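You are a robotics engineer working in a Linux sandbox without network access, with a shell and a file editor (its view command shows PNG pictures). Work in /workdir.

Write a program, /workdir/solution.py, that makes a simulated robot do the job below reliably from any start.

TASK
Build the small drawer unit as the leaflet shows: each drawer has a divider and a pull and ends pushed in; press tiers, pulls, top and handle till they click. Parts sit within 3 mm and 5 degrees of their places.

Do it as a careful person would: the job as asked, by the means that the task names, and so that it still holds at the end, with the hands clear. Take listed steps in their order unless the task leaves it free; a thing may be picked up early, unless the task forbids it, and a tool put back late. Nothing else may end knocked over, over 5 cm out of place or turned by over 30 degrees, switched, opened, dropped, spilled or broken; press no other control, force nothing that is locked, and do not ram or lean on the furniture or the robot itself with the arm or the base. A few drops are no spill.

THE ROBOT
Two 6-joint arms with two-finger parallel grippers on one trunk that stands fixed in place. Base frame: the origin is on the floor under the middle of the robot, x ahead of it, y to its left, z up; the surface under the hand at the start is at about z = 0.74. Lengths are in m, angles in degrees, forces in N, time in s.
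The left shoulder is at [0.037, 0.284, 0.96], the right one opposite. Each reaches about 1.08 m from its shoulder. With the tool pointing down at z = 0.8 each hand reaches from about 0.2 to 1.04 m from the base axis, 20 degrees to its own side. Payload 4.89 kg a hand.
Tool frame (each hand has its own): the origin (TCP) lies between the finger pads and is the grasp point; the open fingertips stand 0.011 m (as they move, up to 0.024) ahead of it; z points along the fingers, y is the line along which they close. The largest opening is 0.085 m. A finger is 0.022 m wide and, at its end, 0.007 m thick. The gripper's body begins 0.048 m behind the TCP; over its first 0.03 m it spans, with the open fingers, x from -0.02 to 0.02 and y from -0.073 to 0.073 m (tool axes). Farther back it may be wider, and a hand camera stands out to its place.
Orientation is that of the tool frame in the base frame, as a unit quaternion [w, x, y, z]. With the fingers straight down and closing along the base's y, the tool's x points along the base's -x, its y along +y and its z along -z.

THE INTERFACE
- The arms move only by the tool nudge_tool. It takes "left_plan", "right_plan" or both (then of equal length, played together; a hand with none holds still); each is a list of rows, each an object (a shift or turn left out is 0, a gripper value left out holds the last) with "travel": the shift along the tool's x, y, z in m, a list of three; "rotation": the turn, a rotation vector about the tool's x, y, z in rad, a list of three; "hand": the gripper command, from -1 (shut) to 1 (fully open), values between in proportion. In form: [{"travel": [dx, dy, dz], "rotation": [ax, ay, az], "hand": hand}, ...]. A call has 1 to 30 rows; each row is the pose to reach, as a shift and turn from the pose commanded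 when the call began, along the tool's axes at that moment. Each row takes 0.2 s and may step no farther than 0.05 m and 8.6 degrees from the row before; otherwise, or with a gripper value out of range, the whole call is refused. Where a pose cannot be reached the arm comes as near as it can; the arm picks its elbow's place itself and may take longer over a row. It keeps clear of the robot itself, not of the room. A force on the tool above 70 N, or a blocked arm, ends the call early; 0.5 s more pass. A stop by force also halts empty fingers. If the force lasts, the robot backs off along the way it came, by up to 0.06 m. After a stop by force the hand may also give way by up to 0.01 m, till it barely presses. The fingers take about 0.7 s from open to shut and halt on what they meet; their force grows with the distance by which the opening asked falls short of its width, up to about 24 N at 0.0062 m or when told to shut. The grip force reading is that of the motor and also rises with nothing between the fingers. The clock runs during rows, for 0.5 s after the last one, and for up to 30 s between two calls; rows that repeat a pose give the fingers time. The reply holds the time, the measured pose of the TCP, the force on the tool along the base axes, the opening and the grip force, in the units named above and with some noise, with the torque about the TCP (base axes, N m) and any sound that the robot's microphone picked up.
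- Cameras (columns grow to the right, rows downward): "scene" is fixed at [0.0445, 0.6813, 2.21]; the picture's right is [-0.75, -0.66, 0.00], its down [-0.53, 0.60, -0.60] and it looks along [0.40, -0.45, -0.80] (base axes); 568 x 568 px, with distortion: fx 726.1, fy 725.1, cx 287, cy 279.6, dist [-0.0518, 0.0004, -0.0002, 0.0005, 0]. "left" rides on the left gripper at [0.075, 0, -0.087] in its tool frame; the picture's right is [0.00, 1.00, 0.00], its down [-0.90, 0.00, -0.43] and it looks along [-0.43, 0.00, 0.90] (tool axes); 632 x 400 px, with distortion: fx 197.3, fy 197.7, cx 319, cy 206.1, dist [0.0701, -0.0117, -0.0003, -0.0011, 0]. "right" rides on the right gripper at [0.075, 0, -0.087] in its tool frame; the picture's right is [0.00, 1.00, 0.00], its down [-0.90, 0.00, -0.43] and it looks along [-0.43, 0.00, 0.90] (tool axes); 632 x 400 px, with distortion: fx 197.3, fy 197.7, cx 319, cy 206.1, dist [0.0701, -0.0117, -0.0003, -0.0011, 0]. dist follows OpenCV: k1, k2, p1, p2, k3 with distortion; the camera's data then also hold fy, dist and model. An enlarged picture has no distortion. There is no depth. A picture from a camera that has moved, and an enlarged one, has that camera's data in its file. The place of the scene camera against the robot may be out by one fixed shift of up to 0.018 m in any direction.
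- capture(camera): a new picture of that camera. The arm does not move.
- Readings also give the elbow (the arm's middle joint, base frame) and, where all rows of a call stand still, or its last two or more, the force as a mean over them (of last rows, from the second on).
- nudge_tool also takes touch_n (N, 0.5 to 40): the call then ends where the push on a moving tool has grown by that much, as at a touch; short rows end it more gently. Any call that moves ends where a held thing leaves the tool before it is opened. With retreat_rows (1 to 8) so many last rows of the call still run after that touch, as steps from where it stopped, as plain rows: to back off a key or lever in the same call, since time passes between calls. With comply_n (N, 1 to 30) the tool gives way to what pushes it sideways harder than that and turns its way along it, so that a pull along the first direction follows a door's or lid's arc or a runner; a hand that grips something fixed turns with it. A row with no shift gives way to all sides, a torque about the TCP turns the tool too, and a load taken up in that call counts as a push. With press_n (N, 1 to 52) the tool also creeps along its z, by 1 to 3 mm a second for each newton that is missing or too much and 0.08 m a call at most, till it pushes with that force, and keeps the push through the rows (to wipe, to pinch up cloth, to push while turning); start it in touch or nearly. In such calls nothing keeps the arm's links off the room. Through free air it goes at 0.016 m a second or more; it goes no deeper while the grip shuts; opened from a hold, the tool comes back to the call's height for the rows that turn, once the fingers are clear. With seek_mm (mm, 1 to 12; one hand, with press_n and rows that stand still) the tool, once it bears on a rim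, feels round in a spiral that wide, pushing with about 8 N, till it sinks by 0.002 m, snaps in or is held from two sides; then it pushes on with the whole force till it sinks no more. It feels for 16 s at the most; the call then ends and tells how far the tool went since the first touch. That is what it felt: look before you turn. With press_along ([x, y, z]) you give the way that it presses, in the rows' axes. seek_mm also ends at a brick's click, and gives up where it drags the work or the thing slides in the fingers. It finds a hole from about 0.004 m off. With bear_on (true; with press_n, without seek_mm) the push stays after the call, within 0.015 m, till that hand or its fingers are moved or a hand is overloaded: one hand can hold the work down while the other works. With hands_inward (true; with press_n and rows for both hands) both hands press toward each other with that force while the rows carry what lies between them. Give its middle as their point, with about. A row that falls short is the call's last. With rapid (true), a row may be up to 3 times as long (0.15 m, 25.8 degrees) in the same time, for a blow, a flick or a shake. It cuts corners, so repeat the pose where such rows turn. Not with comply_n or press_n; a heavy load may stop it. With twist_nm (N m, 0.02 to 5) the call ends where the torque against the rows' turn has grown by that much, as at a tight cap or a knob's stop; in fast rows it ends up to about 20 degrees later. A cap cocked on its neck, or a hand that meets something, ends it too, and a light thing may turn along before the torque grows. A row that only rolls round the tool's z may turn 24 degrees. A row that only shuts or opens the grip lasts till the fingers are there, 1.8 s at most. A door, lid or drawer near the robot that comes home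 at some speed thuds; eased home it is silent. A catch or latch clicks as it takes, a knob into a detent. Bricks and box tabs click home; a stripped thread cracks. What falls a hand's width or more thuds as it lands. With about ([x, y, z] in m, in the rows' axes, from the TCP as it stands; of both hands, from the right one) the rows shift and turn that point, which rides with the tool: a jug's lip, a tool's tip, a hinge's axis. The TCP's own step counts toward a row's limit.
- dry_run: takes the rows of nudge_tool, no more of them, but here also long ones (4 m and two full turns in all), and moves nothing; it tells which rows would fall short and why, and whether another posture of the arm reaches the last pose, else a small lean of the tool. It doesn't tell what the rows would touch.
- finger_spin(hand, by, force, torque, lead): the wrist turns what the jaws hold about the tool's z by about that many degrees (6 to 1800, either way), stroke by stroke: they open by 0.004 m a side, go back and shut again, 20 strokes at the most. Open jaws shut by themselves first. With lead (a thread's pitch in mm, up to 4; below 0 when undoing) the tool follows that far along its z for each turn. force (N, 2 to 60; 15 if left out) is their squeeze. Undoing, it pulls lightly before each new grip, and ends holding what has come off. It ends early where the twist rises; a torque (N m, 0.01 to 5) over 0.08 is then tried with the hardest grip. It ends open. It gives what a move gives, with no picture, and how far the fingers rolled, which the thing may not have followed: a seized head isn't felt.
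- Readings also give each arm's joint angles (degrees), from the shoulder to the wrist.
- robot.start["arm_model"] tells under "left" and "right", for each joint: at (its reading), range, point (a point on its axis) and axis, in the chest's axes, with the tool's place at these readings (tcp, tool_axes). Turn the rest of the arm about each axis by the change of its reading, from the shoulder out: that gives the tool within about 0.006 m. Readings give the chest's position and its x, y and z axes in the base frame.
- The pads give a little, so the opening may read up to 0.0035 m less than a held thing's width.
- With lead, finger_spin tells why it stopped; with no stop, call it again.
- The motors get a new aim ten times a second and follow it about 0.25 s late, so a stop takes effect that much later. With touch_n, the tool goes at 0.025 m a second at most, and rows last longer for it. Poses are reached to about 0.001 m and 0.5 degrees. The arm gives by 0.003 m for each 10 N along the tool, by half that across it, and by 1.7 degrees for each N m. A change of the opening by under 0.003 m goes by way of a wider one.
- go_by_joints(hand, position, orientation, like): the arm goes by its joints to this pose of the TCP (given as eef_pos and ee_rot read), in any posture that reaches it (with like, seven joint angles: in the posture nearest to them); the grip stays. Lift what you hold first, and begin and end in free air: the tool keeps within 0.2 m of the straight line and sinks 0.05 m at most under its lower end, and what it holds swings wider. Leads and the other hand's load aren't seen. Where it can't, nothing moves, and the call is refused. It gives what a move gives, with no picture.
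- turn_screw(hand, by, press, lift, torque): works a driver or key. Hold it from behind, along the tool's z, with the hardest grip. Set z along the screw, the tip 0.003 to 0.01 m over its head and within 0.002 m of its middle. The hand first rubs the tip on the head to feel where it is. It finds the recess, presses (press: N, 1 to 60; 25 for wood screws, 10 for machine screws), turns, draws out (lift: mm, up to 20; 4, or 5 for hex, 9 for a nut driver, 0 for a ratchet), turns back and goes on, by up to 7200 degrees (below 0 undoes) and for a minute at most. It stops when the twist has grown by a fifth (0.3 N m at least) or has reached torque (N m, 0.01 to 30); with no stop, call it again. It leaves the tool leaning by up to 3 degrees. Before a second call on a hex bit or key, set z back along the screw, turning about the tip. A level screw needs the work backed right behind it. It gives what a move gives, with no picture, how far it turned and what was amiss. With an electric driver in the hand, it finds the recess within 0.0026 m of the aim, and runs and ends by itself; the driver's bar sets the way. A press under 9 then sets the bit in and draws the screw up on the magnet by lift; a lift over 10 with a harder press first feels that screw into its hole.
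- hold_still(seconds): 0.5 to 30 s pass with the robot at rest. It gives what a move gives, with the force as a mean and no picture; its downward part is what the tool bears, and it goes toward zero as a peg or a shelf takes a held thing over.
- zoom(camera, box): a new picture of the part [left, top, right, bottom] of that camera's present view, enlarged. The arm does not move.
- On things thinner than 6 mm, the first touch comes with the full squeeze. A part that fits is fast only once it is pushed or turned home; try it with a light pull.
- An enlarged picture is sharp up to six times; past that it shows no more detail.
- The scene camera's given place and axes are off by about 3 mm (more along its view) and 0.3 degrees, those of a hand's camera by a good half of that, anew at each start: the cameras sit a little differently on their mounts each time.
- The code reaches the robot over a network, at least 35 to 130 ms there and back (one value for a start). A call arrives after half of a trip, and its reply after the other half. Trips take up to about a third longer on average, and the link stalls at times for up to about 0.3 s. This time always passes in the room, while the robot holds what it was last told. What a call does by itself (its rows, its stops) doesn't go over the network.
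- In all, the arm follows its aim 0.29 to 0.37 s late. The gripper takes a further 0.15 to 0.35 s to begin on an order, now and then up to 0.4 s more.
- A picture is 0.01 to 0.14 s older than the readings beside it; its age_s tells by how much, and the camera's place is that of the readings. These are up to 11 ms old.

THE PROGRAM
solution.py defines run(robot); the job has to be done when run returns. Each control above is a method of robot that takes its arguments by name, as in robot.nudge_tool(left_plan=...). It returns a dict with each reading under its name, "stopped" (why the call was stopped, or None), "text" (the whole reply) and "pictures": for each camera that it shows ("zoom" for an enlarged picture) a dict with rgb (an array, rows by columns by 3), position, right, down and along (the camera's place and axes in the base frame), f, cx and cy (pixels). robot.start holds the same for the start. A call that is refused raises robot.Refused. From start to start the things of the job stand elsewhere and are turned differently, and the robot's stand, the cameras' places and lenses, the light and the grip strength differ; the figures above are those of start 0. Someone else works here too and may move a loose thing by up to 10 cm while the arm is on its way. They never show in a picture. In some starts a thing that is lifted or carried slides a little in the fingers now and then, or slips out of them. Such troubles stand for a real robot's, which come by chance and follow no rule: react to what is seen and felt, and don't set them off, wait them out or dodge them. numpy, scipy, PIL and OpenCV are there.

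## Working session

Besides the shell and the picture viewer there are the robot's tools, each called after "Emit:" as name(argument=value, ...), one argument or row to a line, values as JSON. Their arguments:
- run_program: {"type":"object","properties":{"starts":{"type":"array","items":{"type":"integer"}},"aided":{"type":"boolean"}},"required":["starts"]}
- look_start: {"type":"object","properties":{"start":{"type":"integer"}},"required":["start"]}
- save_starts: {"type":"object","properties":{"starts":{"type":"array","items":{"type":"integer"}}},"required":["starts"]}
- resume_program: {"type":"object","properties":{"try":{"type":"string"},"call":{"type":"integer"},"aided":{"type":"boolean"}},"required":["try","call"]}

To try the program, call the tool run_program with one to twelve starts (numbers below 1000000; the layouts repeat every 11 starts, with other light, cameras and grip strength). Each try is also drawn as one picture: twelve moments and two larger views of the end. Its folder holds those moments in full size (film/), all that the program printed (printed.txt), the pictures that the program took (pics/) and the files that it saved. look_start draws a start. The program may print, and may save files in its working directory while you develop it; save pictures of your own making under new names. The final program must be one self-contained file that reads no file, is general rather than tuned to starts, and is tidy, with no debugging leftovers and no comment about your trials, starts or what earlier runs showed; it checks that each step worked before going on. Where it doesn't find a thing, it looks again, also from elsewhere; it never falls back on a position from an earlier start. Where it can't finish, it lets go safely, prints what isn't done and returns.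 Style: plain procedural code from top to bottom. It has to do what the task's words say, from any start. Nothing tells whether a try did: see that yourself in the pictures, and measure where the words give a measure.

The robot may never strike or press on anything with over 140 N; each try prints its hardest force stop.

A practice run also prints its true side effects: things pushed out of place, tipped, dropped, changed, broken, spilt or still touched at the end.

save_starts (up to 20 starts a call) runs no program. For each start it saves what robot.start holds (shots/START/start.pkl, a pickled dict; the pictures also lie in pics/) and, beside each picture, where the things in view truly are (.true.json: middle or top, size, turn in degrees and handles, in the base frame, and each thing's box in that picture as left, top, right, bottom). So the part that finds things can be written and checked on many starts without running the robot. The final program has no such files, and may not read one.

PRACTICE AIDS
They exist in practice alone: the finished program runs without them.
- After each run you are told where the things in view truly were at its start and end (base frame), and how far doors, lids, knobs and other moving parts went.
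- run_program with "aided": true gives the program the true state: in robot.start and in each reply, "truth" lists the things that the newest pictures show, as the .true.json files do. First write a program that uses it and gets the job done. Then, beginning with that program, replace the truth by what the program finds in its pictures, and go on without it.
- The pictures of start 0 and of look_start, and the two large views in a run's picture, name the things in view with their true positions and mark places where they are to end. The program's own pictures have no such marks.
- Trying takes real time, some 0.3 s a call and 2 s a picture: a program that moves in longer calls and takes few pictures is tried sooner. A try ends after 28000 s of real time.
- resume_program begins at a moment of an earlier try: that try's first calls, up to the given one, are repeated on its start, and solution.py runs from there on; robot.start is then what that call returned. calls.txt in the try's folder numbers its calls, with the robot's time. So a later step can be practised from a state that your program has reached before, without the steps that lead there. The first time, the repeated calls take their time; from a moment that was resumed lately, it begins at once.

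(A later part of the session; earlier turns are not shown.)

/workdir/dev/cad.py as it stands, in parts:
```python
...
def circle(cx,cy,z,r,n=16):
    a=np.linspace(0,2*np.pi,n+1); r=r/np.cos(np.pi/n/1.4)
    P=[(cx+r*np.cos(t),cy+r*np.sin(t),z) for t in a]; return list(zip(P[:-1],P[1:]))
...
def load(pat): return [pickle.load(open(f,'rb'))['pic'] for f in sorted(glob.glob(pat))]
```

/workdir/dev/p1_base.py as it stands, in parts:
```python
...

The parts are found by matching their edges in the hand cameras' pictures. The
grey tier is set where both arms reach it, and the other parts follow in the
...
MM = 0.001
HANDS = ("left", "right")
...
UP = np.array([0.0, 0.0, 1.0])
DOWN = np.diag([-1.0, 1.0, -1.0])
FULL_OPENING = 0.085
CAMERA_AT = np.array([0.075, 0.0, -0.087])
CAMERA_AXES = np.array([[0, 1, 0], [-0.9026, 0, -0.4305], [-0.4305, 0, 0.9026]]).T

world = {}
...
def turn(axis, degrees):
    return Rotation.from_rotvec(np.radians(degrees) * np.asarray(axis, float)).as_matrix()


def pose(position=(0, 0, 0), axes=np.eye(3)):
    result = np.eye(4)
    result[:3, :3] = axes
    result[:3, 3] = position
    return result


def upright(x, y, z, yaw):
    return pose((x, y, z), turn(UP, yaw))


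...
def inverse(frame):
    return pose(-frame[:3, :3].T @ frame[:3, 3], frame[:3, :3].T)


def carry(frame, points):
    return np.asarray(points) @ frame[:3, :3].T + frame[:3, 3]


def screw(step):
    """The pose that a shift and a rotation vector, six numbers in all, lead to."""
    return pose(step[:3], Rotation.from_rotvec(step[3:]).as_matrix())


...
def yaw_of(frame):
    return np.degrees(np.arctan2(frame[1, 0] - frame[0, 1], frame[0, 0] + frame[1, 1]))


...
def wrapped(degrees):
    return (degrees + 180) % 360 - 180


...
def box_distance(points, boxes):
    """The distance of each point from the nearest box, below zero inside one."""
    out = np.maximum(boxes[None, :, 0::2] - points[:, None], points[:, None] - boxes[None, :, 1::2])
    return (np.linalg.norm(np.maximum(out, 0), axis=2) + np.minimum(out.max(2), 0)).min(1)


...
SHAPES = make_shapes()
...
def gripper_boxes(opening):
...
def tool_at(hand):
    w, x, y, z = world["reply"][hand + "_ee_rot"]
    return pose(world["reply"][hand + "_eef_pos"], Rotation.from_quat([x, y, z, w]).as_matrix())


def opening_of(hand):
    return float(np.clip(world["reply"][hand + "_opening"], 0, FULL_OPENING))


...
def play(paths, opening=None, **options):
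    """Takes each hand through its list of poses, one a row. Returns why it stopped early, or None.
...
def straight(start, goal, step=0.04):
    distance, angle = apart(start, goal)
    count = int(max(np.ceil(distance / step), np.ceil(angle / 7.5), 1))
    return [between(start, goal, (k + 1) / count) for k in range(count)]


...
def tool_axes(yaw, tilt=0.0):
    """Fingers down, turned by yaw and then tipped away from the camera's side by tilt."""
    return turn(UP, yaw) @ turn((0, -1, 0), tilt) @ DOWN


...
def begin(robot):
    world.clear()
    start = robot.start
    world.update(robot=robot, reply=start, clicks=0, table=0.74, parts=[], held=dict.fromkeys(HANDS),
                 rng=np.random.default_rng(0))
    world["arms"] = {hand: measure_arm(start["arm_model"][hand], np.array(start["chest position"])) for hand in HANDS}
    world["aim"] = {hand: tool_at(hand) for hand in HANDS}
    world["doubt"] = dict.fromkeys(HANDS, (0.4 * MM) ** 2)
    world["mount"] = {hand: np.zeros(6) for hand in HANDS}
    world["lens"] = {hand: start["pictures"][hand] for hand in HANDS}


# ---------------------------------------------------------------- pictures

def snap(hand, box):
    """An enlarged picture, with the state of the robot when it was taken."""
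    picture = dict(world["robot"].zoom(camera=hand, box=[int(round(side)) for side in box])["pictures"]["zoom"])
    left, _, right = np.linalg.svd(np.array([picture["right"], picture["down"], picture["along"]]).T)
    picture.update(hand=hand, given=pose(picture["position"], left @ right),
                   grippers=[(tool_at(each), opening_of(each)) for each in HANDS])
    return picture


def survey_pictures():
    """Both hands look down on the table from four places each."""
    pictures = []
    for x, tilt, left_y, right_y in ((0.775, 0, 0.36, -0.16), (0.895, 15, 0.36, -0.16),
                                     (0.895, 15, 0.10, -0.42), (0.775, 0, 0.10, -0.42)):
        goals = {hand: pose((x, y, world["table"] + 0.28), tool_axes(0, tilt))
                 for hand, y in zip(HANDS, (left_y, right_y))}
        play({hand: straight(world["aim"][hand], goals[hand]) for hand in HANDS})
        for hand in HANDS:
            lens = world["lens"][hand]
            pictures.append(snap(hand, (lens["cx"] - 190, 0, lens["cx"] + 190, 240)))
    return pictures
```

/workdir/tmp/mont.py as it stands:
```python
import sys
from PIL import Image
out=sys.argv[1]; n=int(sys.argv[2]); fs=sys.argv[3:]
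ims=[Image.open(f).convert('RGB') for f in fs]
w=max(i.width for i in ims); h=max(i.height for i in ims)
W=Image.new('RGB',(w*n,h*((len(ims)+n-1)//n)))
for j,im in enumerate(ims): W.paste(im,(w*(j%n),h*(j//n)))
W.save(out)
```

View /workdir/tmp/a.png

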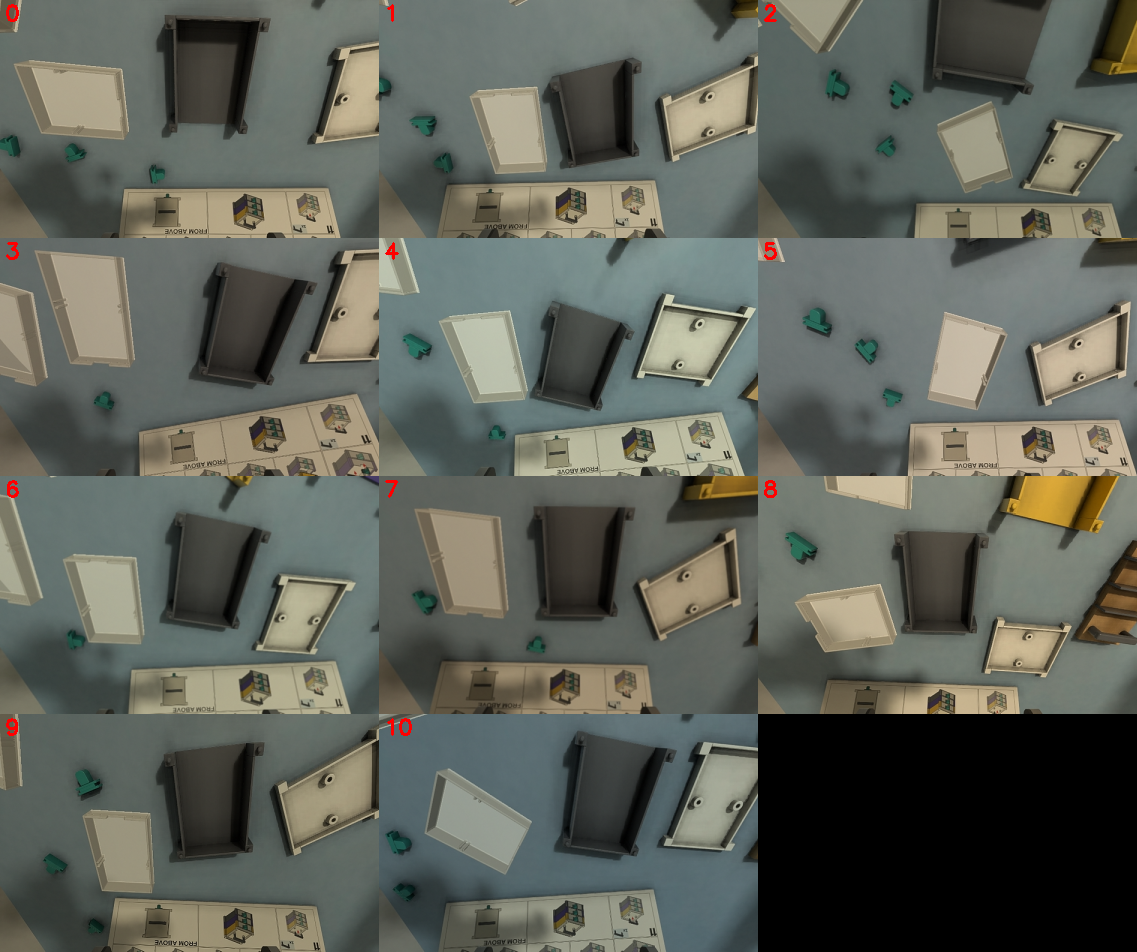

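```bash
cd /workdir; cat > dev/off.py <<'E'
# offline helpers
import sys,pickle,json,glob,numpy as np,cv2
def load_code(*parts):
    g={}
    exec(compile(''.join(open(f'/workdir/dev/{p}.py').read()+'\n\n' for p in parts),'code','exec'),g)
    return g
def truth(s):
    t=json.load(open(f'/workdir/shots/{s%11}/pics/000_scene.true.json'))['things']
    for c in('left','right'):
        for u in json.load(open(f'/workdir/shots/{s%11}/pics/000_{c}.true.json'))['things']:
            if not any(v['name']==u['name'] and np.allclose(v['centre'],u['centre'],atol=.002) for v in t): t.append(u)
    return t
class Fake:
    def __init__(s,start): s.start=start
def survey(g,s):
    d=pickle.load(open(f'/workdir/runs/007_start{s}/survey.pkl','rb'))
    g['begin'](Fake(d['start'])); return d['pics']
E
cat > tmp/col.py <<'E'
import sys; sys.path.insert(0,'dev')
from off import *
g=load_code('p1_base'); globals().update(g)
print(sorted({t['name'] for s in range(11) for t in truth(s)}))
import collections
st=collections.defaultdict(list)
ims=[]
for s in range(11):
    pics=survey(g,s)
    for hand in HANDS:
        P=[p for p in pics if p['hand']==hand]
        def look(p,pts):
            q=carry(inverse(p['given']),pts); uv=np.c_[p['cx']+p['f']*q[:,0]/q[:,2],p['cy']+p['f']*q[:,1]/q[:,2]].round().astype(int)
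            ok=(uv[:,0]>=0)&(uv[:,0]<632)&(uv[:,1]>=0)&(uv[:,1]<396); L=cv2.GaussianBlur(np.log(p['rgb'].astype(np.float32)+4),(0,0),1.2)[uv[ok,1],uv[ok,0]]
            return np.c_[L[:,0]-L[:,1],L[:,2]-L[:,1],L.mean(1)]
        G=np.stack(np.meshgrid(np.arange(.65,1.02,.01),np.arange(-.5,.3,.01),[.74]),-1).reshape(-1,3)
        C=np.vstack([look(p,G) for p in P]); ref=np.median(C,0)
        for i in range(5): ref=np.median(C[np.linalg.norm((C-ref)[:,:2],axis=1)<.08],0)
        st['ref'].append(ref[None])
        for t in truth(s):
            c=np.array(t['centre']); r=np.array(t['size'])*.25
            pts=c+(np.random.rand(50,3)*2-1)*r@turn(UP,t['yaw']).T
            if 'div' in t['name'] or 'handle' in t['name']: pts[:,2]=t['foot_top_z'][1]-.003
            if 'holder' in t['name']: pts[:,2]=.756
            for p in P:
                v=look(p,pts)
                if len(v)>20: st[t['name']].append(np.median(v-ref,0)[None])
        if hand=='right':
            L=cv2.GaussianBlur(np.log(P[1]['rgb'].astype(np.float32)+4),(0,0),1.2); a=L[...,0]-L[...,1]-ref[0]; b=L[...,2]-L[...,1]-ref[1]
            ims.append(cv2.resize(np.clip(128+np.dstack([b,0*a,a])*500,0,255).astype(np.uint8),None,fx=.5,fy=.5))
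for k,v in st.items():
    v=np.vstack(v); print(k,len(v),[np.round(np.percentile(v[:,i],[3,50,97]),2).tolist() for i in range(3)])
ims.append(0*ims[0]); cv2.imwrite('tmp/a.png',np.vstack([np.hstack(ims[i:i+3]) for i in range(0,12,3)]))
E
python tmp/col.py
```

```text
['boxwood sprig', 'carry handle', 'drawer divider', 'drawer pull', 'frosted drawer', 'grey tier', 'purple tier', 'thumb nut', 'top tray', 'yellow grass sprig', 'yellow tier']
ref 22 [[-0.17, -0.09, -0.05], [-0.07, -0.04, 0.02], [4.52, 4.64, 4.78]]
grey tier 54 [[0.11, 0.12, 0.13], [-0.07, -0.06, -0.05], [-0.81, -0.61, -0.44]]
drawer divider 132 [[0.16, 0.19, 0.35], [-0.47, -0.16, -0.1], [-1.37, -0.66, -0.38]]
purple tier 25 [[0.26, 0.31, 0.37], [0.46, 0.6, 0.72], [-1.11, -0.5, -0.26]]
yellow tier 25 [[0.32, 0.34, 0.35], [-1.4, -1.19, -0.91], [-0.22, -0.09, 0.04]]
top tray 53 [[0.15, 0.15, 0.16], [-0.17, -0.15, -0.14], [0.27, 0.44, 0.54]]
carry handle 24 [[0.11, 0.12, 0.13], [-0.08, -0.06, -0.06], [-0.74, -0.47, -0.37]]
drawer pull 93 [[-0.86, -0.78, -0.64], [-0.15, -0.14, -0.13], [-0.9, -0.45, -0.28]]
boxwood sprig 27 [[-0.32, -0.25, -0.2], [-0.99, -0.89, -0.67], [-2.33, -2.03, -1.33]]
frosted drawer 94 [[0.12, 0.13, 0.13], [-0.12, -0.1, -0.1], [0.21, 0.42, 0.52]]
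yellow grass sprig 2 [[0.35, 0.35, 0.35], [-1.45, -1.45, -1.44], [-1.18, -1.18, -1.18]]
thumb nut 2 [[0.4, 0.4, 0.4], [-1.3, -1.29, -1.28], [-0.56, -0.52, -0.49]]
```

View /workdir/tmp/a.png

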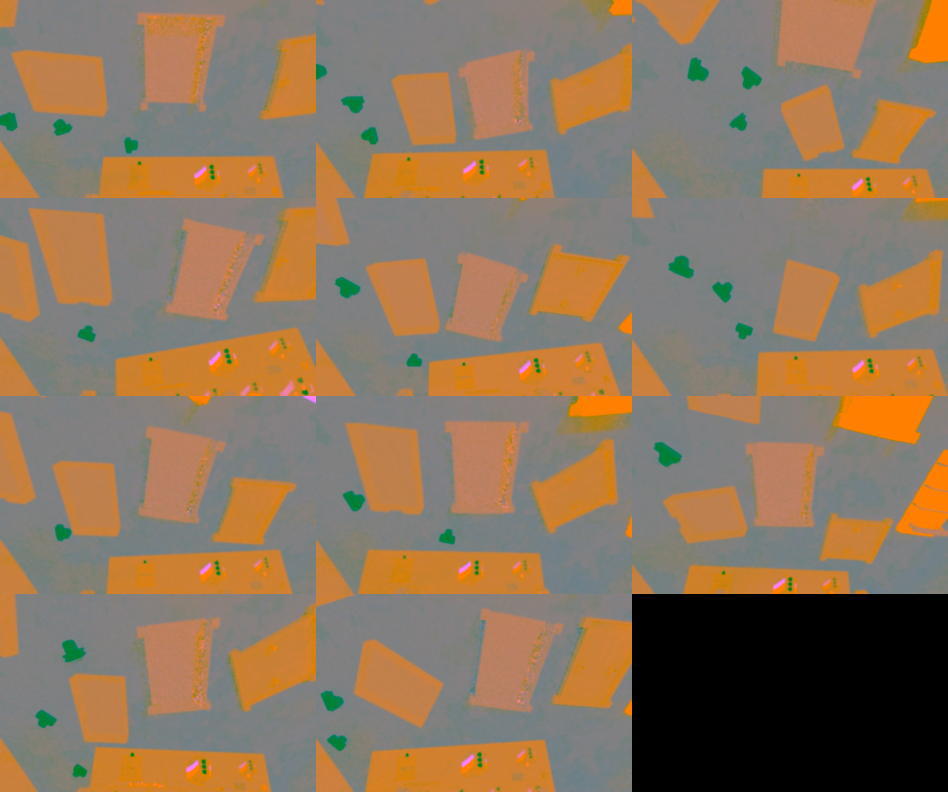

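```bash
cd /workdir; python - <<'E'
s=open('dev/p1_base.py').read()
i=s.index('# ---------------------------------------------------------------- pictures')
open('dev/p1_base.py','w').write(s[:i].rstrip()+'\n')
E
cat > dev/p2_see.py <<'E'
# ---------------------------------------------------------------- pictures

# Logarithms of red over green and of blue over green, less those of the table.
TINTS = {"table": (0.0, 0.0), "plain": (0.13, -0.1), "purple": (0.3, 0.5), "yellow": (0.34, -1.15),
         "teal": (-0.7, -0.14), "wood": (0.45, -0.6), "leaf": (-0.25, -0.9)}


def snap(hand, box):
    """An enlarged picture, with the state of the robot when it was taken."""
    picture = dict(world["robot"].zoom(camera=hand, box=[int(round(side)) for side in box])["pictures"]["zoom"])
    left, _, right = np.linalg.svd(np.array([picture["right"], picture["down"], picture["along"]]).T)
    picture.update(hand=hand, given=pose(picture["position"], left @ right),
                   grippers=[(tool_at(each), opening_of(each)) for each in HANDS])
    return picture


def camera_of(picture):
    return picture["given"] @ screw(world["mount"][picture["hand"]])


def pixels(picture, points):
    seen = carry(inverse(camera_of(picture)), points)
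    return seen[..., :2] / np.maximum(seen[..., 2:], MM) * picture["f"] + (picture["cx"], picture["cy"])


def in_frame(picture, spots):
    return ((spots > 2) & (spots < np.array(picture["rgb"].shape[1::-1]) - 3)).all(-1)


def sample(image, spots):
    spots = np.clip(spots, -9, 9999).astype(np.float32)
    return cv2.remap(image, spots[..., 0], spots[..., 1], cv2.INTER_LINEAR, borderMode=cv2.BORDER_REPLICATE)


def shades(picture):
    if "shades" not in picture:
        picture["shades"] = np.log(cv2.GaussianBlur(picture["rgb"].astype(np.float32), (0, 0), 0.7) + 12)
    return picture["shades"]


def tints(picture):
    """Two colour ratios and the brightness of each pixel."""
    red, green, blue = cv2.split(np.log(cv2.GaussianBlur(picture["rgb"].astype(np.float32), (0, 0), 1.3) + 4))
    return np.dstack([red - green, blue - green, (red + green + blue) / 3])


def learn_table_tint(pictures):
    ground = table_grid(0.01, 0)[8:45, 15:95]
    for hand in HANDS:
        values = np.vstack([sample(tints(picture), pixels(picture, ground))[in_frame(picture, pixels(picture, ground))]
                            for picture in pictures if picture["hand"] == hand])
        tint = np.median(values, 0)
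        for _ in range(5):
            tint = np.median(values[np.linalg.norm((values - tint)[:, :2], axis=1) < 0.08], 0)
        world["tint"][hand] = tint


def colour_mask(picture, colour):
    if "masks" not in picture:
        values = tints(picture) - world["tint"][picture["hand"]].astype(np.float32)
        nearest = np.argmin([np.hypot(values[..., 0] - a, values[..., 1] - b) for a, b in TINTS.values()], axis=0)
        masks = {name: nearest == index for index, name in enumerate(TINTS)}
        masks["grey"] = masks["plain"] & (values[..., 2] < 0.05)
        masks["white"] = masks["plain"] & (values[..., 2] > -0.25)
        picture["masks"] = masks
    return picture["masks"][colour].astype(np.float32)


def table_grid(step, height):
    x, y = np.meshgrid(np.arange(AREA[0], AREA[1], step), np.arange(AREA[2], AREA[3], step), indexing="ij")
    return np.dstack([x, y, np.full_like(x, world["table"] + height)])


# ------------------------------------------------------------ fitting edges

def behind(points, eye, frame, boxes, grow):
    """Which points the boxes hide from the eye."""
    local = carry(inverse(frame), points).astype(np.float32)
    ray = carry(inverse(frame), eye).astype(np.float32) - local
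    ray = 1 / np.where(np.abs(ray) < 1e-9, 1e-9, ray)
    first, last = np.zeros((len(boxes), len(points)), np.float32), np.ones((len(boxes), len(points)), np.float32)
    for axis in range(3):
        low = (boxes[:, 2 * axis, None] - grow - local[:, axis]) * ray[:, axis]
        high = (boxes[:, 2 * axis + 1, None] + grow - local[:, axis]) * ray[:, axis]
        first, last = np.maximum(first, np.minimum(low, high)), np.minimum(last, np.maximum(low, high))
    return (first < last).any(0)


def in_view(points, picture, parts, move):
    """Which points of the parts, moved so, a picture should show."""
    eye = camera_of(picture)[:3, 3]
    clear = in_frame(picture, pixels(picture, points))
    covers = [(move @ part["pose"], part["shape"]["boxes"], -0.06 * MM) for part in parts]
    covers += [(other["pose"], other["shape"]["boxes"], -0.06 * MM) for other in world["parts"]
               if other["pose"] is not None and all(other["name"] != part["name"] for part in parts)]
    covers += [(tool, gripper_boxes(opening)[:-1], 0.7 * MM) for tool, opening in picture["grippers"]]
    for frame, boxes, grow in covers:
        if not clear.any():
            break
        ray = eye - points[clear]
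        share = np.clip(((frame[:3, 3] - points[clear]) * ray).sum(1) / (ray * ray).sum(1), 0, 1)
        if np.linalg.norm(points[clear] + share[:, None] * ray - frame[:3, 3], axis=1).min() < 0.16:
            clear[clear] = ~behind(points[clear], eye, frame, boxes, grow)
    return clear


def edge_samples(parts, move, picture, stride):
    """Edge points that a picture should show, their pixels, and the direction across the edge there."""
    eye = camera_of(picture)[:3, 3]
    points = np.vstack([carry(move @ part["pose"], part["shape"]["points"][::stride]) for part in parts])
    along = np.vstack([part["shape"]["along"][::stride] @ (move @ part["pose"])[:3, :3].T for part in parts])
    aside = np.cross(along, points - eye)
    width = np.linalg.norm(aside, axis=1) + 1e-9
    points += aside * (np.concatenate([part["shape"]["radius"][::stride] for part in parts]) / width)[:, None]
    keep = (width > 0.3 * np.linalg.norm(points - eye, axis=1)) & in_view(points, picture, parts, move)
    points, spots = points[keep], pixels(picture, points[keep])
    tangent = pixels(picture, points + MM * along[keep]) - spots
    return points, spots, tangent[:, ::-1] * (1, -1) / (np.linalg.norm(tangent, axis=1, keepdims=True) + 1e-9)


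def edge_peaks(picture, spots, across, reach):
    """The strength, 0 to 1, and the exact place of the edges met on a line through each spot."""
    steps = np.arange(-reach - 2, reach + 3)
    line = spots[:, None] + steps[None, :, None] * across[:, None]
    values = sum(sample(shades(picture), line + side * (across[:, None, ::-1] * (1, -1))) for side in (-1.5, 0, 1.5))
    slope = np.linalg.norm(values[:, 2:] - values[:, :-2], axis=2) / 3
    before, here, after = slope[:, :-2], slope[:, 1:-1], slope[:, 2:]
    strength = ((here > before) & (here >= after)) * here ** 3 / (here ** 3 + 0.075 ** 3)
    return strength, steps[2:-2] + np.clip(0.5 * (before - after) / (before - 2 * here + after - 1e-9), -0.5, 0.5)


def search_weights(slopes, strength, weights, spread):
    """Draws samples, ever closer together, for the move that lays most edge points on edges."""
    reach = strength.shape[1] // 2
    mean, root = np.zeros(len(weights)), spread * np.eye(len(weights))
    for _ in range(6):
        blur = max(0.8, 0.22 * np.sqrt(((slopes @ root) ** 2).sum(1).mean()))
        smooth = np.minimum(ndimage.gaussian_filter1d(strength, blur, axis=1) * 2.5 * blur, 1)
        smooth[:, [0, -1]] = smooth.mean(1, keepdims=True)
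        tries = mean + world["rng"].standard_normal((300, len(weights))) @ root.T
        columns = np.clip(tries @ slopes.T + reach + 0.5, 0, 2 * reach).astype(int)
        score = smooth[np.arange(len(slopes)), columns].mean(1) - 0.003 * ((weights + tries) ** 2).sum(1)
        best = tries[np.argsort(-score)[:24]]
        mean = best[:12].mean(0)
        root = np.linalg.cholesky(np.atleast_2d(np.cov(best.T)) + 0.08 * root @ root.T)
    return weights + mean


def settle_weights(slopes, strength, places, weights):
    """Least squares on the nearest edges. Returns the weights, and each point's edge and agreement."""
    step, rows = np.zeros(len(weights)), np.arange(len(slopes))
    for width in (1.5, 1.2, 1.0, 0.8, 0.8):
        pull = strength * np.exp(-0.5 * ((places - (slopes @ step)[:, None]) / width) ** 2)
        nearest = pull.argmax(1)
        trust = 0.4 * pull[rows, nearest, None] * slopes
        step = np.linalg.solve(trust.T @ slopes + np.eye(len(weights)), trust.T @ places[rows, nearest] - weights)
    return weights + step, places[rows, nearest], pull[rows, nearest]


def colour_share(parts, move, pictures):
    found = []
    for picture in pictures:
        for part in parts:
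            points = carry(move @ part["pose"], part["shape"]["skin"])
            points = points[in_view(points, picture, parts, move)]
            if len(points):
                mask = cv2.dilate(colour_mask(picture, part["colour"]), np.ones((3, 3), np.uint8))
                found += list(sample(mask, pixels(picture, points)[None])[0])
    return float(np.mean(found)) if found else 0.0


def fit(parts, pictures, frame, spread, rough=False):
    """Moves the parts as one, by about spread (mm and degrees along frame's axes), onto their edges.

    Returns the move, the share of edge points that were met, the share of the
    right colour, and the pairs of points and pixels for each picture.
    """
    modes = np.diag(np.r_[np.array(spread[:3]) * MM, np.radians(spread[3:])])[:, np.flatnonzero(spread)]
    weights = np.zeros(modes.shape[1])
    failure = {"move": np.eye(4), "edges": 0.0, "colour": 0.0, "quality": 0.0, "pairs": []}

    def move_by(values):
        return frame @ screw(modes @ values) @ inverse(frame)

    for search, stride in ((1.0, 5), (0, 3)) if rough else ((1.0, 3), (0.2, 2), (0, 1), (0, 1)):
        move = move_by(weights)
        nudges = [move_by(weights + 0.01 * unit) @ inverse(move) for unit in np.eye(len(weights))]
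        seen = [(picture,) + edge_samples(parts, move, picture, stride) for picture in pictures]
        seen = [each for each in seen if len(each[1]) > 3]
        if sum(len(each[1]) for each in seen) * stride < 40:
            return failure
        slopes = np.vstack([np.array([100 * ((pixels(picture, carry(nudge, points)) - spots) * across).sum(1)
                                      for nudge in nudges]).T for picture, points, spots, across in seen])
        reach = int(min(90, 4 + 2.6 * search * np.sqrt((slopes ** 2).sum(1).mean())))
        peaks = [edge_peaks(picture, spots, across, reach) for picture, _, spots, across in seen]
        strength, places = (np.vstack(each) for each in zip(*peaks))
        if search:
            weights = search_weights(slopes, strength, weights, search)
        else:
            weights, found, agreement = settle_weights(slopes, strength, places, weights)
    ends = np.cumsum([len(each[1]) for each in seen])[:-1]
    pairs = [(picture, carry(inverse(move), points)[met], (spots + offsets[:, None] * across)[met], across[met])
             for (picture, points, spots, across), offsets, met
             in zip(seen, np.split(found, ends), np.split(agreement > 0.35, ends))]
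    move = move_by(weights)
    edges, colour = float(agreement.mean()), colour_share(parts, move, pictures)
    return {"move": move, "edges": edges, "colour": colour, "quality": edges * colour ** 2, "pairs": pairs}


def centre_of(part):
    return carry(part["pose"], part["shape"]["middle"])


def fit_standing(parts, pictures, shift, swing, rough=False):
    """A fit of parts that can only have slid and turned on what they stand on."""
    return fit(parts, pictures, pose(centre_of(parts[-1])), (shift, shift, 0, 0, 0, swing), rough)


def apply_move(parts, move):
    for part in parts:
        part["pose"] = move @ part["pose"]


# ------------------------------------------------------------ finding parts

def colour_map(pictures, colour, height, step):
    """How surely each place on a level above the table shows a colour."""
    ground = table_grid(step, height)
    total, count = 0, 0
    for picture in pictures:
        spots = pixels(picture, ground)
        inside = in_frame(picture, spots)
        total, count = total + inside * sample(colour_mask(picture, colour), spots), count + inside
    return (total / np.maximum(count, 1)).astype(np.float32) ** 2


def resting_pose(shape, axes, level):
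    """The pose in which a part with these axes stands on a level, its middle over the origin."""
    middle = axes @ shape["middle"]
    return pose((-middle[0], -middle[1], level - (shape["corners"] @ axes[2]).min()), axes)


def proposals(part, pictures, axes, level, near, count):
    """Poses at which the part's widest section covers its colour best."""
    step = 0.002 if part["kind"] in ("pull", "divider", "handle") else 0.004
    rest = resting_pose(part["shape"], axes, level)
    ticks = np.arange(-0.1, 0.1001, step) if step > 0.003 else np.arange(-0.056, 0.0561, step)
    plane = np.stack(np.meshgrid(ticks, ticks, [0.0], indexing="ij"), -1).reshape(-1, 3)
    heights = carry(rest, part["shape"]["boxes"].reshape(-1, 3, 2).mean(2))[:, 2]
    sections = [box_distance(carry(inverse(rest), plane + z * UP), part["shape"]["boxes"]) < step / 2 for z in heights]
    widest = int(np.argmax(np.sum(sections, axis=1)))
    section = sections[widest].reshape(len(ticks), -1).astype(np.float32)
    ring = cv2.dilate(section, np.ones((7, 7), np.uint8)) - cv2.dilate(section, np.ones((3, 3), np.uint8))
    kernel = section / section.sum() - 0.5 * ring / ring.sum()
    colours = colour_map(pictures, part["colour"], heights[widest] - world["table"], step)
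    ground = table_grid(step, 0)
    allowed = np.linalg.norm(ground[..., :2] - near[0][:2], axis=2) < near[1]
    for other in world["parts"]:
        if other["pose"] is not None and other["name"] != part["name"] and other["colour"] == part["colour"]:
            corners = (carry(other["pose"], other["shape"]["corners"])[:, 1::-1] - ground[0, 0, 1::-1]) / step
            cv2.fillConvexPoly(colours, cv2.convexHull(np.round(corners).astype(np.int32)), 0.0)
    yaws = np.arange(0, 180 if part["kind"] in SYMMETRIC else 360, 10)
    pivot = (len(ticks) // 2,) * 2
    scores = np.array([allowed * cv2.filter2D(colours, -1, cv2.warpAffine(
        kernel, cv2.getRotationMatrix2D(pivot, float(yaw), 1), kernel.shape), borderType=cv2.BORDER_CONSTANT) for yaw in yaws])
    found = []
    while len(found) < count and scores.max() > 0.3:
        k, i, j = np.unravel_index(scores.argmax(), scores.shape)
        found.append(upright(*ground[i, j, :2], 0, yaws[k]) @ rest)
        scores[np.arange(k - 3, k + 4) % len(yaws), max(0, i - 8):i + 9, max(0, j - 8):j + 9] = 0
    return found


def best_pose(part, pictures, poses):
    """Of the given poses, each fitted, the one that suits the pictures best, and its quality."""
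    def fitted(place, shift, swing, rough):
        result = fit_standing([dict(part, pose=place)], pictures, shift, swing, rough)
        return result["move"] @ place, result["quality"]

    if not poses:
        return None, 0.0
    swing = 15 if part["kind"] == "pull" else 6
    ranked = sorted((fitted(place, 5, swing, True) for place in poses), key=lambda each: -each[1])
    best = ranked[0][0]
    rivals = [place for place, _ in ranked[:3]]
    if part["kind"] in ("tier", "drawer"):
        centre = carry(best, part["shape"]["middle"])
        rivals.append(pose(centre, turn(UP, 180)) @ pose(-centre) @ best)
    return max((fitted(place, 2, 3, False) for place in rivals), key=lambda each: each[1])


def survey_pictures():
    """Both hands look down on the table from four places each."""
    pictures = []
    for x, tilt, left_y, right_y in ((0.775, 0, 0.36, -0.16), (0.895, 15, 0.36, -0.16),
                                     (0.895, 15, 0.10, -0.42), (0.775, 0, 0.10, -0.42)):
        goals = {hand: pose((x, y, world["table"] + 0.28), tool_axes(0, tilt))
                 for hand, y in zip(HANDS, (left_y, right_y))}
        play({hand: straight(world["aim"][hand], goals[hand]) for hand in HANDS})
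        for hand in HANDS:
            lens = world["lens"][hand]
            pictures.append(snap(hand, (lens["cx"] - 190, 0, lens["cx"] + 190, 240)))
    return pictures


def new_part(name, kind, colour):
    part = {"name": name, "kind": kind, "colour": colour, "shape": SHAPES[kind], "pose": None, "placed": False}
    world["parts"].append(part)
    return part
E
python - <<'E'
s=open('/workdir/dev/p1_base.py').read()
s=s.replace('''FULL_OPENING = 0.085
''','''FULL_OPENING = 0.085
AREA = (0.54, 1.24, -0.66, 0.54)
SYMMETRIC = ("divider", "tray", "handle")
''').replace("held=dict.fromkeys(HANDS),\n                 rng","held=dict.fromkeys(HANDS),\n                 tint={}, rng")
open('/workdir/dev/p1_base.py','w').write(s)
E
cat > tmp/det.py <<'E'
import sys,time; sys.path.insert(0,'dev')
from off import *
g=load_code('p1_base','p2_see'); globals().update(g)
N={'grey tier':'grey tier','purple tier':'purple tier','yellow tier':'yellow tier','tray':'top tray','drawer':'frosted drawer','pull':'drawer pull'}
for s in map(int,sys.argv[1:]):
    pics=survey(g,s); t0=time.time(); learn_table_tint(pics); T=truth(s); out=[]
    for name,kind,col in [('yellow tier','tier','yellow'),('purple tier','tier','purple'),('grey tier','tier','grey'),('tray','tray','white')]+[(f'drawer{i}','drawer','white') for i in range(3)]+[(f'pull{i}','pull','teal') for i in range(3)]+[('rack','rack','wood')]:
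        p=new_part(name,kind,col); t1=time.time()
        P=proposals(p,pics,np.eye(3),.74,((.9,0),1),14); t2=time.time()
        p['pose'],q=best_pose(p,pics,P)
        if p['pose'] is None: out.append(name+' none'); continue
        c=centre_of(p)
        if kind=='rack': cand=[t for t in T if 'divider' in t['name']]; c=p['pose'][:3,3]
        else: cand=[t for t in T if t['name']==N[name.rstrip('012')]]
        t=min(cand,key=lambda t:np.linalg.norm(c[:2]-t['centre'][:2]))
        out.append('%s q%.2f d%.0f a%.0f (%.1f %.1fs)'%(name,q,1000*np.linalg.norm(c[:2]-t['centre'][:2]),wrapped(yaw_of(p['pose'])-t['yaw']),t2-t1,time.time()-t2))
    print(s,round(time.time()-t0),'; '.join(out))
E
python tmp/det.py 4
```

```text
4 18 yellow tier q0.28 d4 a0 (0.7 1.2s); purple tier q0.50 d4 a-0 (0.3 1.2s); grey tier q0.17 d462 a-75 (0.4 0.8s); tray q0.48 d5 a-0 (0.2 1.2s); drawer0 q0.57 d3 a1 (0.3 1.1s); drawer1 q0.50 d3 a1 (0.3 1.2s); drawer2 q0.47 d3 a-0 (0.3 1.5s); pull0 q0.60 d2 a1 (1.0 0.9s); pull1 q0.42 d3 a1 (0.9 0.9s); pull2 q0.37 d3 a1 (0.9 0.9s); rack q0.26 d4 a0 (0.2 1.2s)
```

```bash
cd /workdir; cat >> dev/off.py <<'E'
def overlay(g,pic,parts,k=2,gamma=.7):
    im=cv2.resize((255*(pic['rgb']/255.)**gamma).astype(np.uint8)[...,::-1],None,fx=k,fy=k,interpolation=cv2.INTER_CUBIC).copy()
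    for part in parts:
        if part['pose'] is None: continue
        P,uv,n=g['edge_samples']([part],np.eye(4),pic,1)
        if len(P)<2: continue
        st,pl=g['edge_peaks'](pic,uv,n,3); a=(st*np.exp(-.5*(pl/.8)**2)).max(1)
        for p,o in zip(uv,a):
            cv2.circle(im,tuple(np.round(((p+.5)*k-.5)*4).astype(int)),3,(0,255,0) if o>.35 else (0,0,255),-1,cv2.LINE_AA,2)
    return im
def mont(ims,n,out='/workdir/tmp/a.png'):
    h=max(i.shape[0] for i in ims); w=max(i.shape[1] for i in ims)
    W=np.zeros((h*((len(ims)+n-1)//n),w*n,3),np.uint8)
    for j,im in enumerate(ims):
        if im.ndim==2: im=np.dstack([im]*3)
        W[h*(j//n):h*(j//n)+im.shape[0],w*(j%n):w*(j%n)+im.shape[1]]=im
    cv2.imwrite(out,W)
E
cat > tmp/d2.py <<'E'
import sys,time; sys.path.insert(0,'dev')
from off import *
g=load_code('p1_base','p2_see'); globals().update(g)
pics=survey(g,4); learn_table_tint(pics)
p=new_part('grey tier','tier','grey')
P=proposals(p,pics,np.eye(3),.74,((.9,0),1),14)
for x in P:
    r=fit_standing([dict(p,pose=x)],pics,5,6,True); print(np.round(x[:2,3],3),round(yaw_of(x)),round(r['edges'],2),round(r['colour'],2))
mont([(255*colour_map(pics,c,0.002,.002)).astype(np.uint8) for c in('grey','white','table','wood')],2)
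E
python tmp/d2.py
```

```text
[ 1.024 -0.596] 180 0.24 0.95
[ 1.024 -0.596] 0 0.26 0.95
[ 1.084 -0.592] 180 0.18 0.86
[ 1.084 -0.592] 0 0.19 0.87
[ 0.644 -0.608] -90 0.07 0.95
[ 0.644 -0.608] 90 0.07 0.94
[ 0.844 -0.596] 0 0.24 0.89
[ 0.628 -0.592] 0 0.21 0.76
[ 1.04  -0.608] 90 0.21 1.0
[ 0.628 -0.592] 180 0.24 0.81
[ 0.964 -0.596] 180 0.23 0.95
[ 1.04  -0.608] -90 0.2 0.99
[ 0.844 -0.596] 180 0.27 0.89
[ 0.964 -0.596] 0 0.23 0.95
```

View /workdir/tmp/a.png

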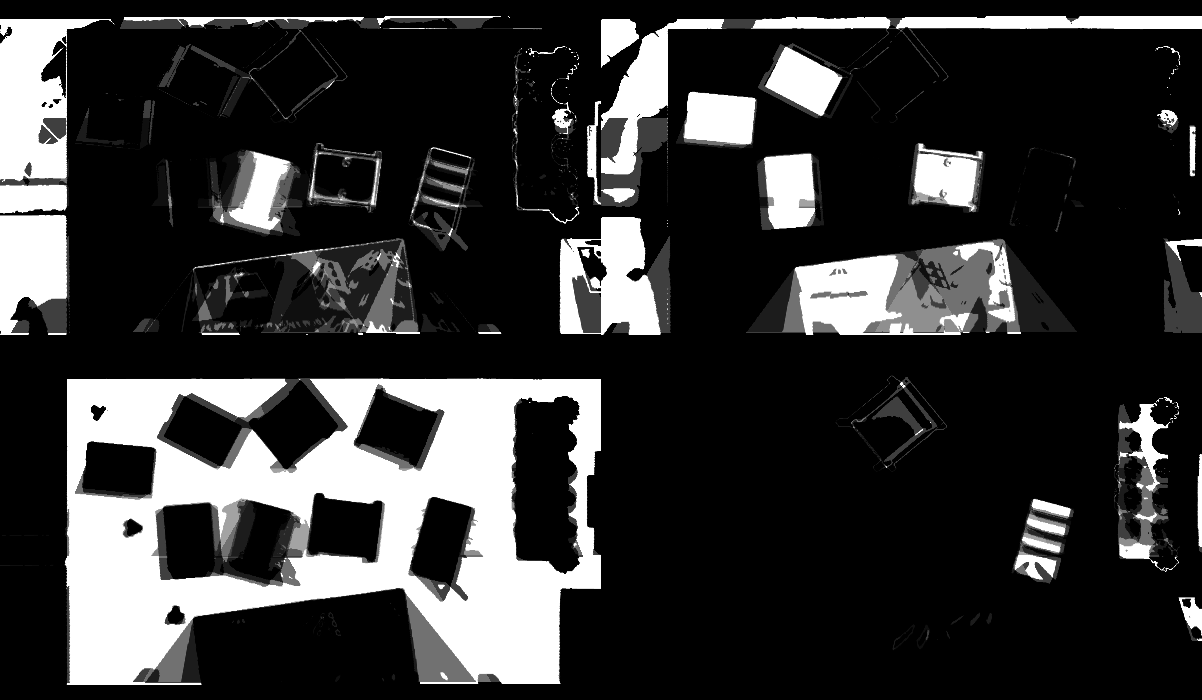

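```bash
cd /workdir; python - <<'E'
s=open('dev/p2_see.py').read()
s=s.replace('''    allowed = np.linalg.norm(ground[..., :2] - near[0][:2], axis=2) < near[1]
''','''    allowed = np.linalg.norm(ground[..., :2] - near[0][:2], axis=2) < near[1]
    colours *= table_margin(ground) > -0.01
    allowed &= table_margin(ground) > 0
''')
s=s.replace('''def resting_pose(''','''def map_value(field, points):
    """What a map of the table, one cell each MAP_STEP, holds under the points."""
    cells = np.round((points[..., :2] - (AREA[0], AREA[2])) / MAP_STEP).astype(int)
    return field[np.clip(cells[..., 0], 0, field.shape[0] - 1), np.clip(cells[..., 1], 0, field.shape[1] - 1)]


def table_margin(points):
    return map_value(world["margin"], points)


def outline_table(pictures):
    """Maps how far each place lies inside the table's edges."""
    bare = (colour_map(pictures, "table", 0, MAP_STEP) > 0.2).astype(np.uint8)
    top = np.zeros_like(bare)
    cv2.fillConvexPoly(top, cv2.convexHull(cv2.findNonZero(cv2.morphologyEx(bare, cv2.MORPH_OPEN, np.ones((5, 5))))), 1)
    world["margin"] = MAP_STEP * (ndimage.distance_transform_edt(top) - ndimage.distance_transform_edt(1 - top))


def map_obstacles(pictures):
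    """Maps the room left around all that is neither table nor part, level by level."""
    masks = []
    for picture in pictures:
        mask = colour_mask(picture, "table")
        for part in world["parts"]:
            if part["pose"] is not None:
                corners = carry(part["pose"], part["shape"]["corners"] + 0.004 * np.sign(part["shape"]["corners"] - part["shape"]["middle"]))
                cv2.fillConvexPoly(mask, cv2.convexHull(np.round(pixels(picture, corners)).astype(np.int32)), 1.0)
        masks.append(cv2.erode(cv2.medianBlur(mask, 5), np.ones((3, 3))))
    filled, levels = world["margin"] > 0.012, []
    for height in np.arange(0, 0.3, MAP_STEP):
        ground = table_grid(MAP_STEP, height)
        for picture, mask in zip(pictures, masks):
            spots = pixels(picture, ground)
            filled = filled & ~(in_frame(picture, spots) & (sample(mask, spots) > 0.5))
        filled = ndimage.binary_opening(filled, np.ones((2, 2)))
        levels.append(filled)
    world["room"] = MAP_STEP * ndimage.distance_transform_edt(~np.dstack(levels)).astype(np.float32)


def resting_pose(''')
open('dev/p2_see.py','w').write(s)
s=open('dev/p1_base.py').read()
s=s.replace('SYMMETRIC =','MAP_STEP = 0.005\nSYMMETRIC =')
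open('dev/p1_base.py','w').write(s)
s=open('tmp/det.py').read()
s=s.replace("learn_table_tint(pics);","learn_table_tint(pics); outline_table(pics);").replace(" (%.1f %.1fs)","").replace(",t2-t1,time.time()-t2","")
s+='''    map_obstacles(pics); h=(world['room']==0).sum(2); cv2.imwrite(f'tmp/h{s}.png',np.dstack([np.clip(h*4+(h>0)*40,0,255),(world['margin']>0)*60,(world['margin']>0)*60]).astype(np.uint8))
'''
open('tmp/det.py','w').write(s)
E
(OMP_NUM_THREADS=1 python tmp/det.py 0 1 2 3 4 5 > tmp/o1 &  OMP_NUM_THREADS=1 python tmp/det.py 6 7 8 9 10 > tmp/o2; wait); cat tmp/o1 tmp/o2; python tmp/mont.py tmp/a.png 4 tmp/h{0,1,2,3,4,5,6,7,8,9,10}.png
```

```text
0 27 yellow tier q0.30 d3 a1; purple tier q0.42 d3 a0; grey tier q0.25 d0 a-0; tray q0.39 d4 a0; drawer0 q0.75 d1 a-0; drawer1 q0.64 d0 a0; drawer2 q0.51 d0 a0; pull0 q0.65 d2 a0; pull1 q0.48 d2 a-1; pull2 q0.40 d1 a-0; rack q0.18 d38 a-180
1 27 yellow tier q0.38 d3 a0; purple tier q0.54 d3 a-0; grey tier q0.36 d3 a0; tray q0.56 d3 a0; drawer0 q0.59 d2 a1; drawer1 q0.58 d2 a0; drawer2 q0.52 d2 a-0; pull0 q0.42 d3 a-0; pull1 q0.41 d1 a0; pull2 q0.37 d4 a5; rack q0.25 d37 a180
2 30 yellow tier q0.48 d1 a0; purple tier q0.57 d2 a-0; grey tier q0.40 d2 a-0; tray q0.48 d3 a180; drawer0 q0.58 d3 a-0; drawer1 q0.52 d6 a0; drawer2 q0.46 d4 a-0; pull0 q0.40 d3 a0; pull1 q0.34 d4 a-1; pull2 q0.32 d3 a-2; rack q0.26 d2 a-0
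3 25 yellow tier q0.36 d2 a0; purple tier q0.50 d2 a-1; grey tier none; tray q0.30 d341 a-80; drawer0 q0.64 d4 a0; drawer1 q0.57 d4 a-1; drawer2 q0.25 d473 a-54; pull0 q0.57 d3 a0; pull1 q0.51 d3 a0; pull2 q0.45 d3 a0; rack q0.12 d242 a-2
4 29 yellow tier q0.28 d4 a0; purple tier q0.50 d4 a-0; grey tier q0.28 d4 a0; tray q0.48 d5 a-0; drawer0 q0.57 d3 a1; drawer1 q0.50 d3 a1; drawer2 q0.47 d3 a-0; pull0 q0.60 d2 a1; pull1 q0.42 d3 a1; pull2 q0.37 d3 a1; rack q0.26 d4 a0
5 27 yellow tier q0.41 d3 a0; purple tier q0.51 d4 a-0; grey tier q0.27 d4 a0; tray q0.49 d4 a-0; drawer0 q0.71 d1 a-0; drawer1 q0.65 d2 a0; drawer2 q0.46 d1 a0; pull0 q0.51 d2 a0; pull1 q0.48 d2 a0; pull2 q0.47 d1 a-0; rack q0.24 d4 a0
6 26 yellow tier q0.26 d3 a-1; purple tier q0.36 d2 a0; grey tier q0.29 d2 a-0; tray q0.46 d2 a-180; drawer0 q0.67 d2 a-0; drawer1 q0.67 d2 a-0; drawer2 q0.57 d2 a0; pull0 q0.50 d3 a-0; pull1 q0.47 d2 a-0; pull2 q0.40 d3 a1; rack q0.21 d41 a180
7 30 yellow tier q0.36 d2 a-0; purple tier q0.31 d2 a1; grey tier q0.20 d12 a179; tray q0.50 d2 a-0; drawer0 q0.71 d1 a-0; drawer1 q0.60 d2 a0; drawer2 q0.54 d1 a0; pull0 q0.52 d1 a-0; pull1 q0.46 d2 a1; pull2 q0.43 d2 a-1; rack q0.22 d2 a0
8 30 yellow tier q0.25 d1 a0; purple tier q0.46 d1 a-0; grey tier q0.43 d2 a-0; tray q0.28 d558 a179; drawer0 q0.72 d3 a-0; drawer1 q0.68 d2 a-0; drawer2 q0.21 d304 a-10; pull0 q0.63 d3 a1; pull1 q0.62 d1 a-0; pull2 q0.48 d3 a-0; rack q0.22 d389 a9
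9 27 yellow tier q0.38 d3 a-1; purple tier q0.34 d5 a-0; grey tier q0.33 d2 a0; tray q0.51 d3 a-180; drawer0 q0.75 d3 a0; drawer1 q0.68 d3 a-0; drawer2 q0.67 d3 a0; pull0 q0.60 d3 a0; pull1 q0.59 d3 a-0; pull2 q0.59 d3 a-1; rack q0.22 d3 a-0
10 30 yellow tier q0.27 d2 a-0; purple tier q0.50 d1 a0; grey tier q0.26 d2 a-0; tray q0.47 d3 a-180; drawer0 q0.73 d1 a-0; drawer1 q0.65 d2 a-0; drawer2 q0.63 d2 a-0; pull0 q0.57 d2 a-0; pull1 q0.55 d2 a1; pull2 q0.36 d2 a-1; rack q0.24 d40 a-179
```

View /workdir/tmp/a.png

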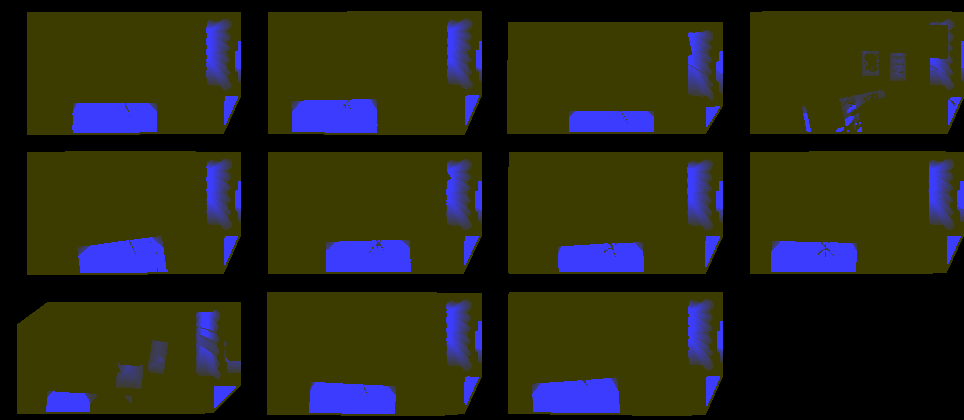

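```bash
cd /workdir; cat > tmp/d3.py <<'E'
import sys,time; sys.path.insert(0,'dev')
from off import *
g=load_code('p1_base','p2_see'); globals().update(g)
ims=[]
for s in (3,7,8):
    pics=survey(g,s); learn_table_tint(pics); print(s,world['tint'])
    for i in (3,4,5):
        p=pics[i]; im=np.zeros(p['rgb'].shape,np.float32)
        for c,v in dict(table=(120,60,0),grey=(90,90,90),white=(160,160,160),purple=(200,0,150),yellow=(0,220,220),teal=(0,200,0),wood=(0,90,180),leaf=(0,90,0)).items(): im+=colour_mask(p,c)[...,None]*v
        ims.append(cv2.resize(np.clip(im,0,255).astype(np.uint8),None,fx=.55,fy=.55))
mont(ims,3)
E
python tmp/d3.py
```

```text
3 {'left': array([ 0.02096006, -0.07613137,  4.032463  ], dtype=float32), 'right': array([-0.06106222, -0.03064176,  4.58604   ], dtype=float32)}
7 {'left': array([-0.05251104, -0.06335272,  4.6999254 ], dtype=float32), 'right': array([-0.04347292, -0.06404588,  4.5478725 ], dtype=float32)}
8 {'left': array([-0.10627833, -0.06638587,  4.7185817 ], dtype=float32), 'right': array([-0.05216938, -0.07961669,  4.7891536 ], dtype=float32)}
```

View /workdir/tmp/a.png

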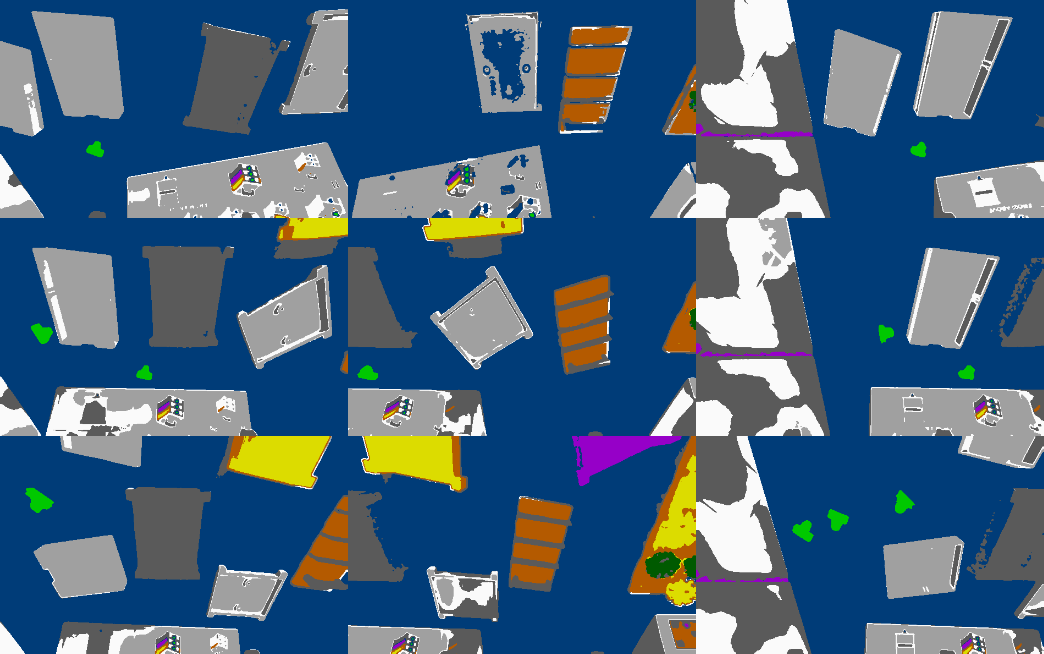

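```bash
cd /workdir; cat > tmp/d4.py <<'E'
import sys,time; sys.path.insert(0,'dev')
from off import *
g=load_code('p1_base','p2_see'); globals().update(g)
ims=[]
for s in (3,7,8,10):
    pics=survey(g,s)
    for hand in HANDS:
        ground = table_grid(0.004, 0)[20:112, 38:240]
        v=np.vstack([sample(tints(p), pixels(p, ground))[in_frame(p, pixels(p, ground))] for p in pics if p["hand"] == hand])
        for j,r in((1,(-.3,.3)),(2,(2.5,5.5))):
            H=np.histogram2d(v[:,0],v[:,j],bins=200,range=[(-.3,.3),r])[0]; ims.append((255*np.sqrt(H/H.max())).astype(np.uint8))
    if s==3: pic=pics[4]['rgb'][...,::-1]
mont(ims,4,'tmp/b.png'); mont([cv2.imread('tmp/b.png'),pic],2)
E
python tmp/d4.py
```

```text
(no output)
```

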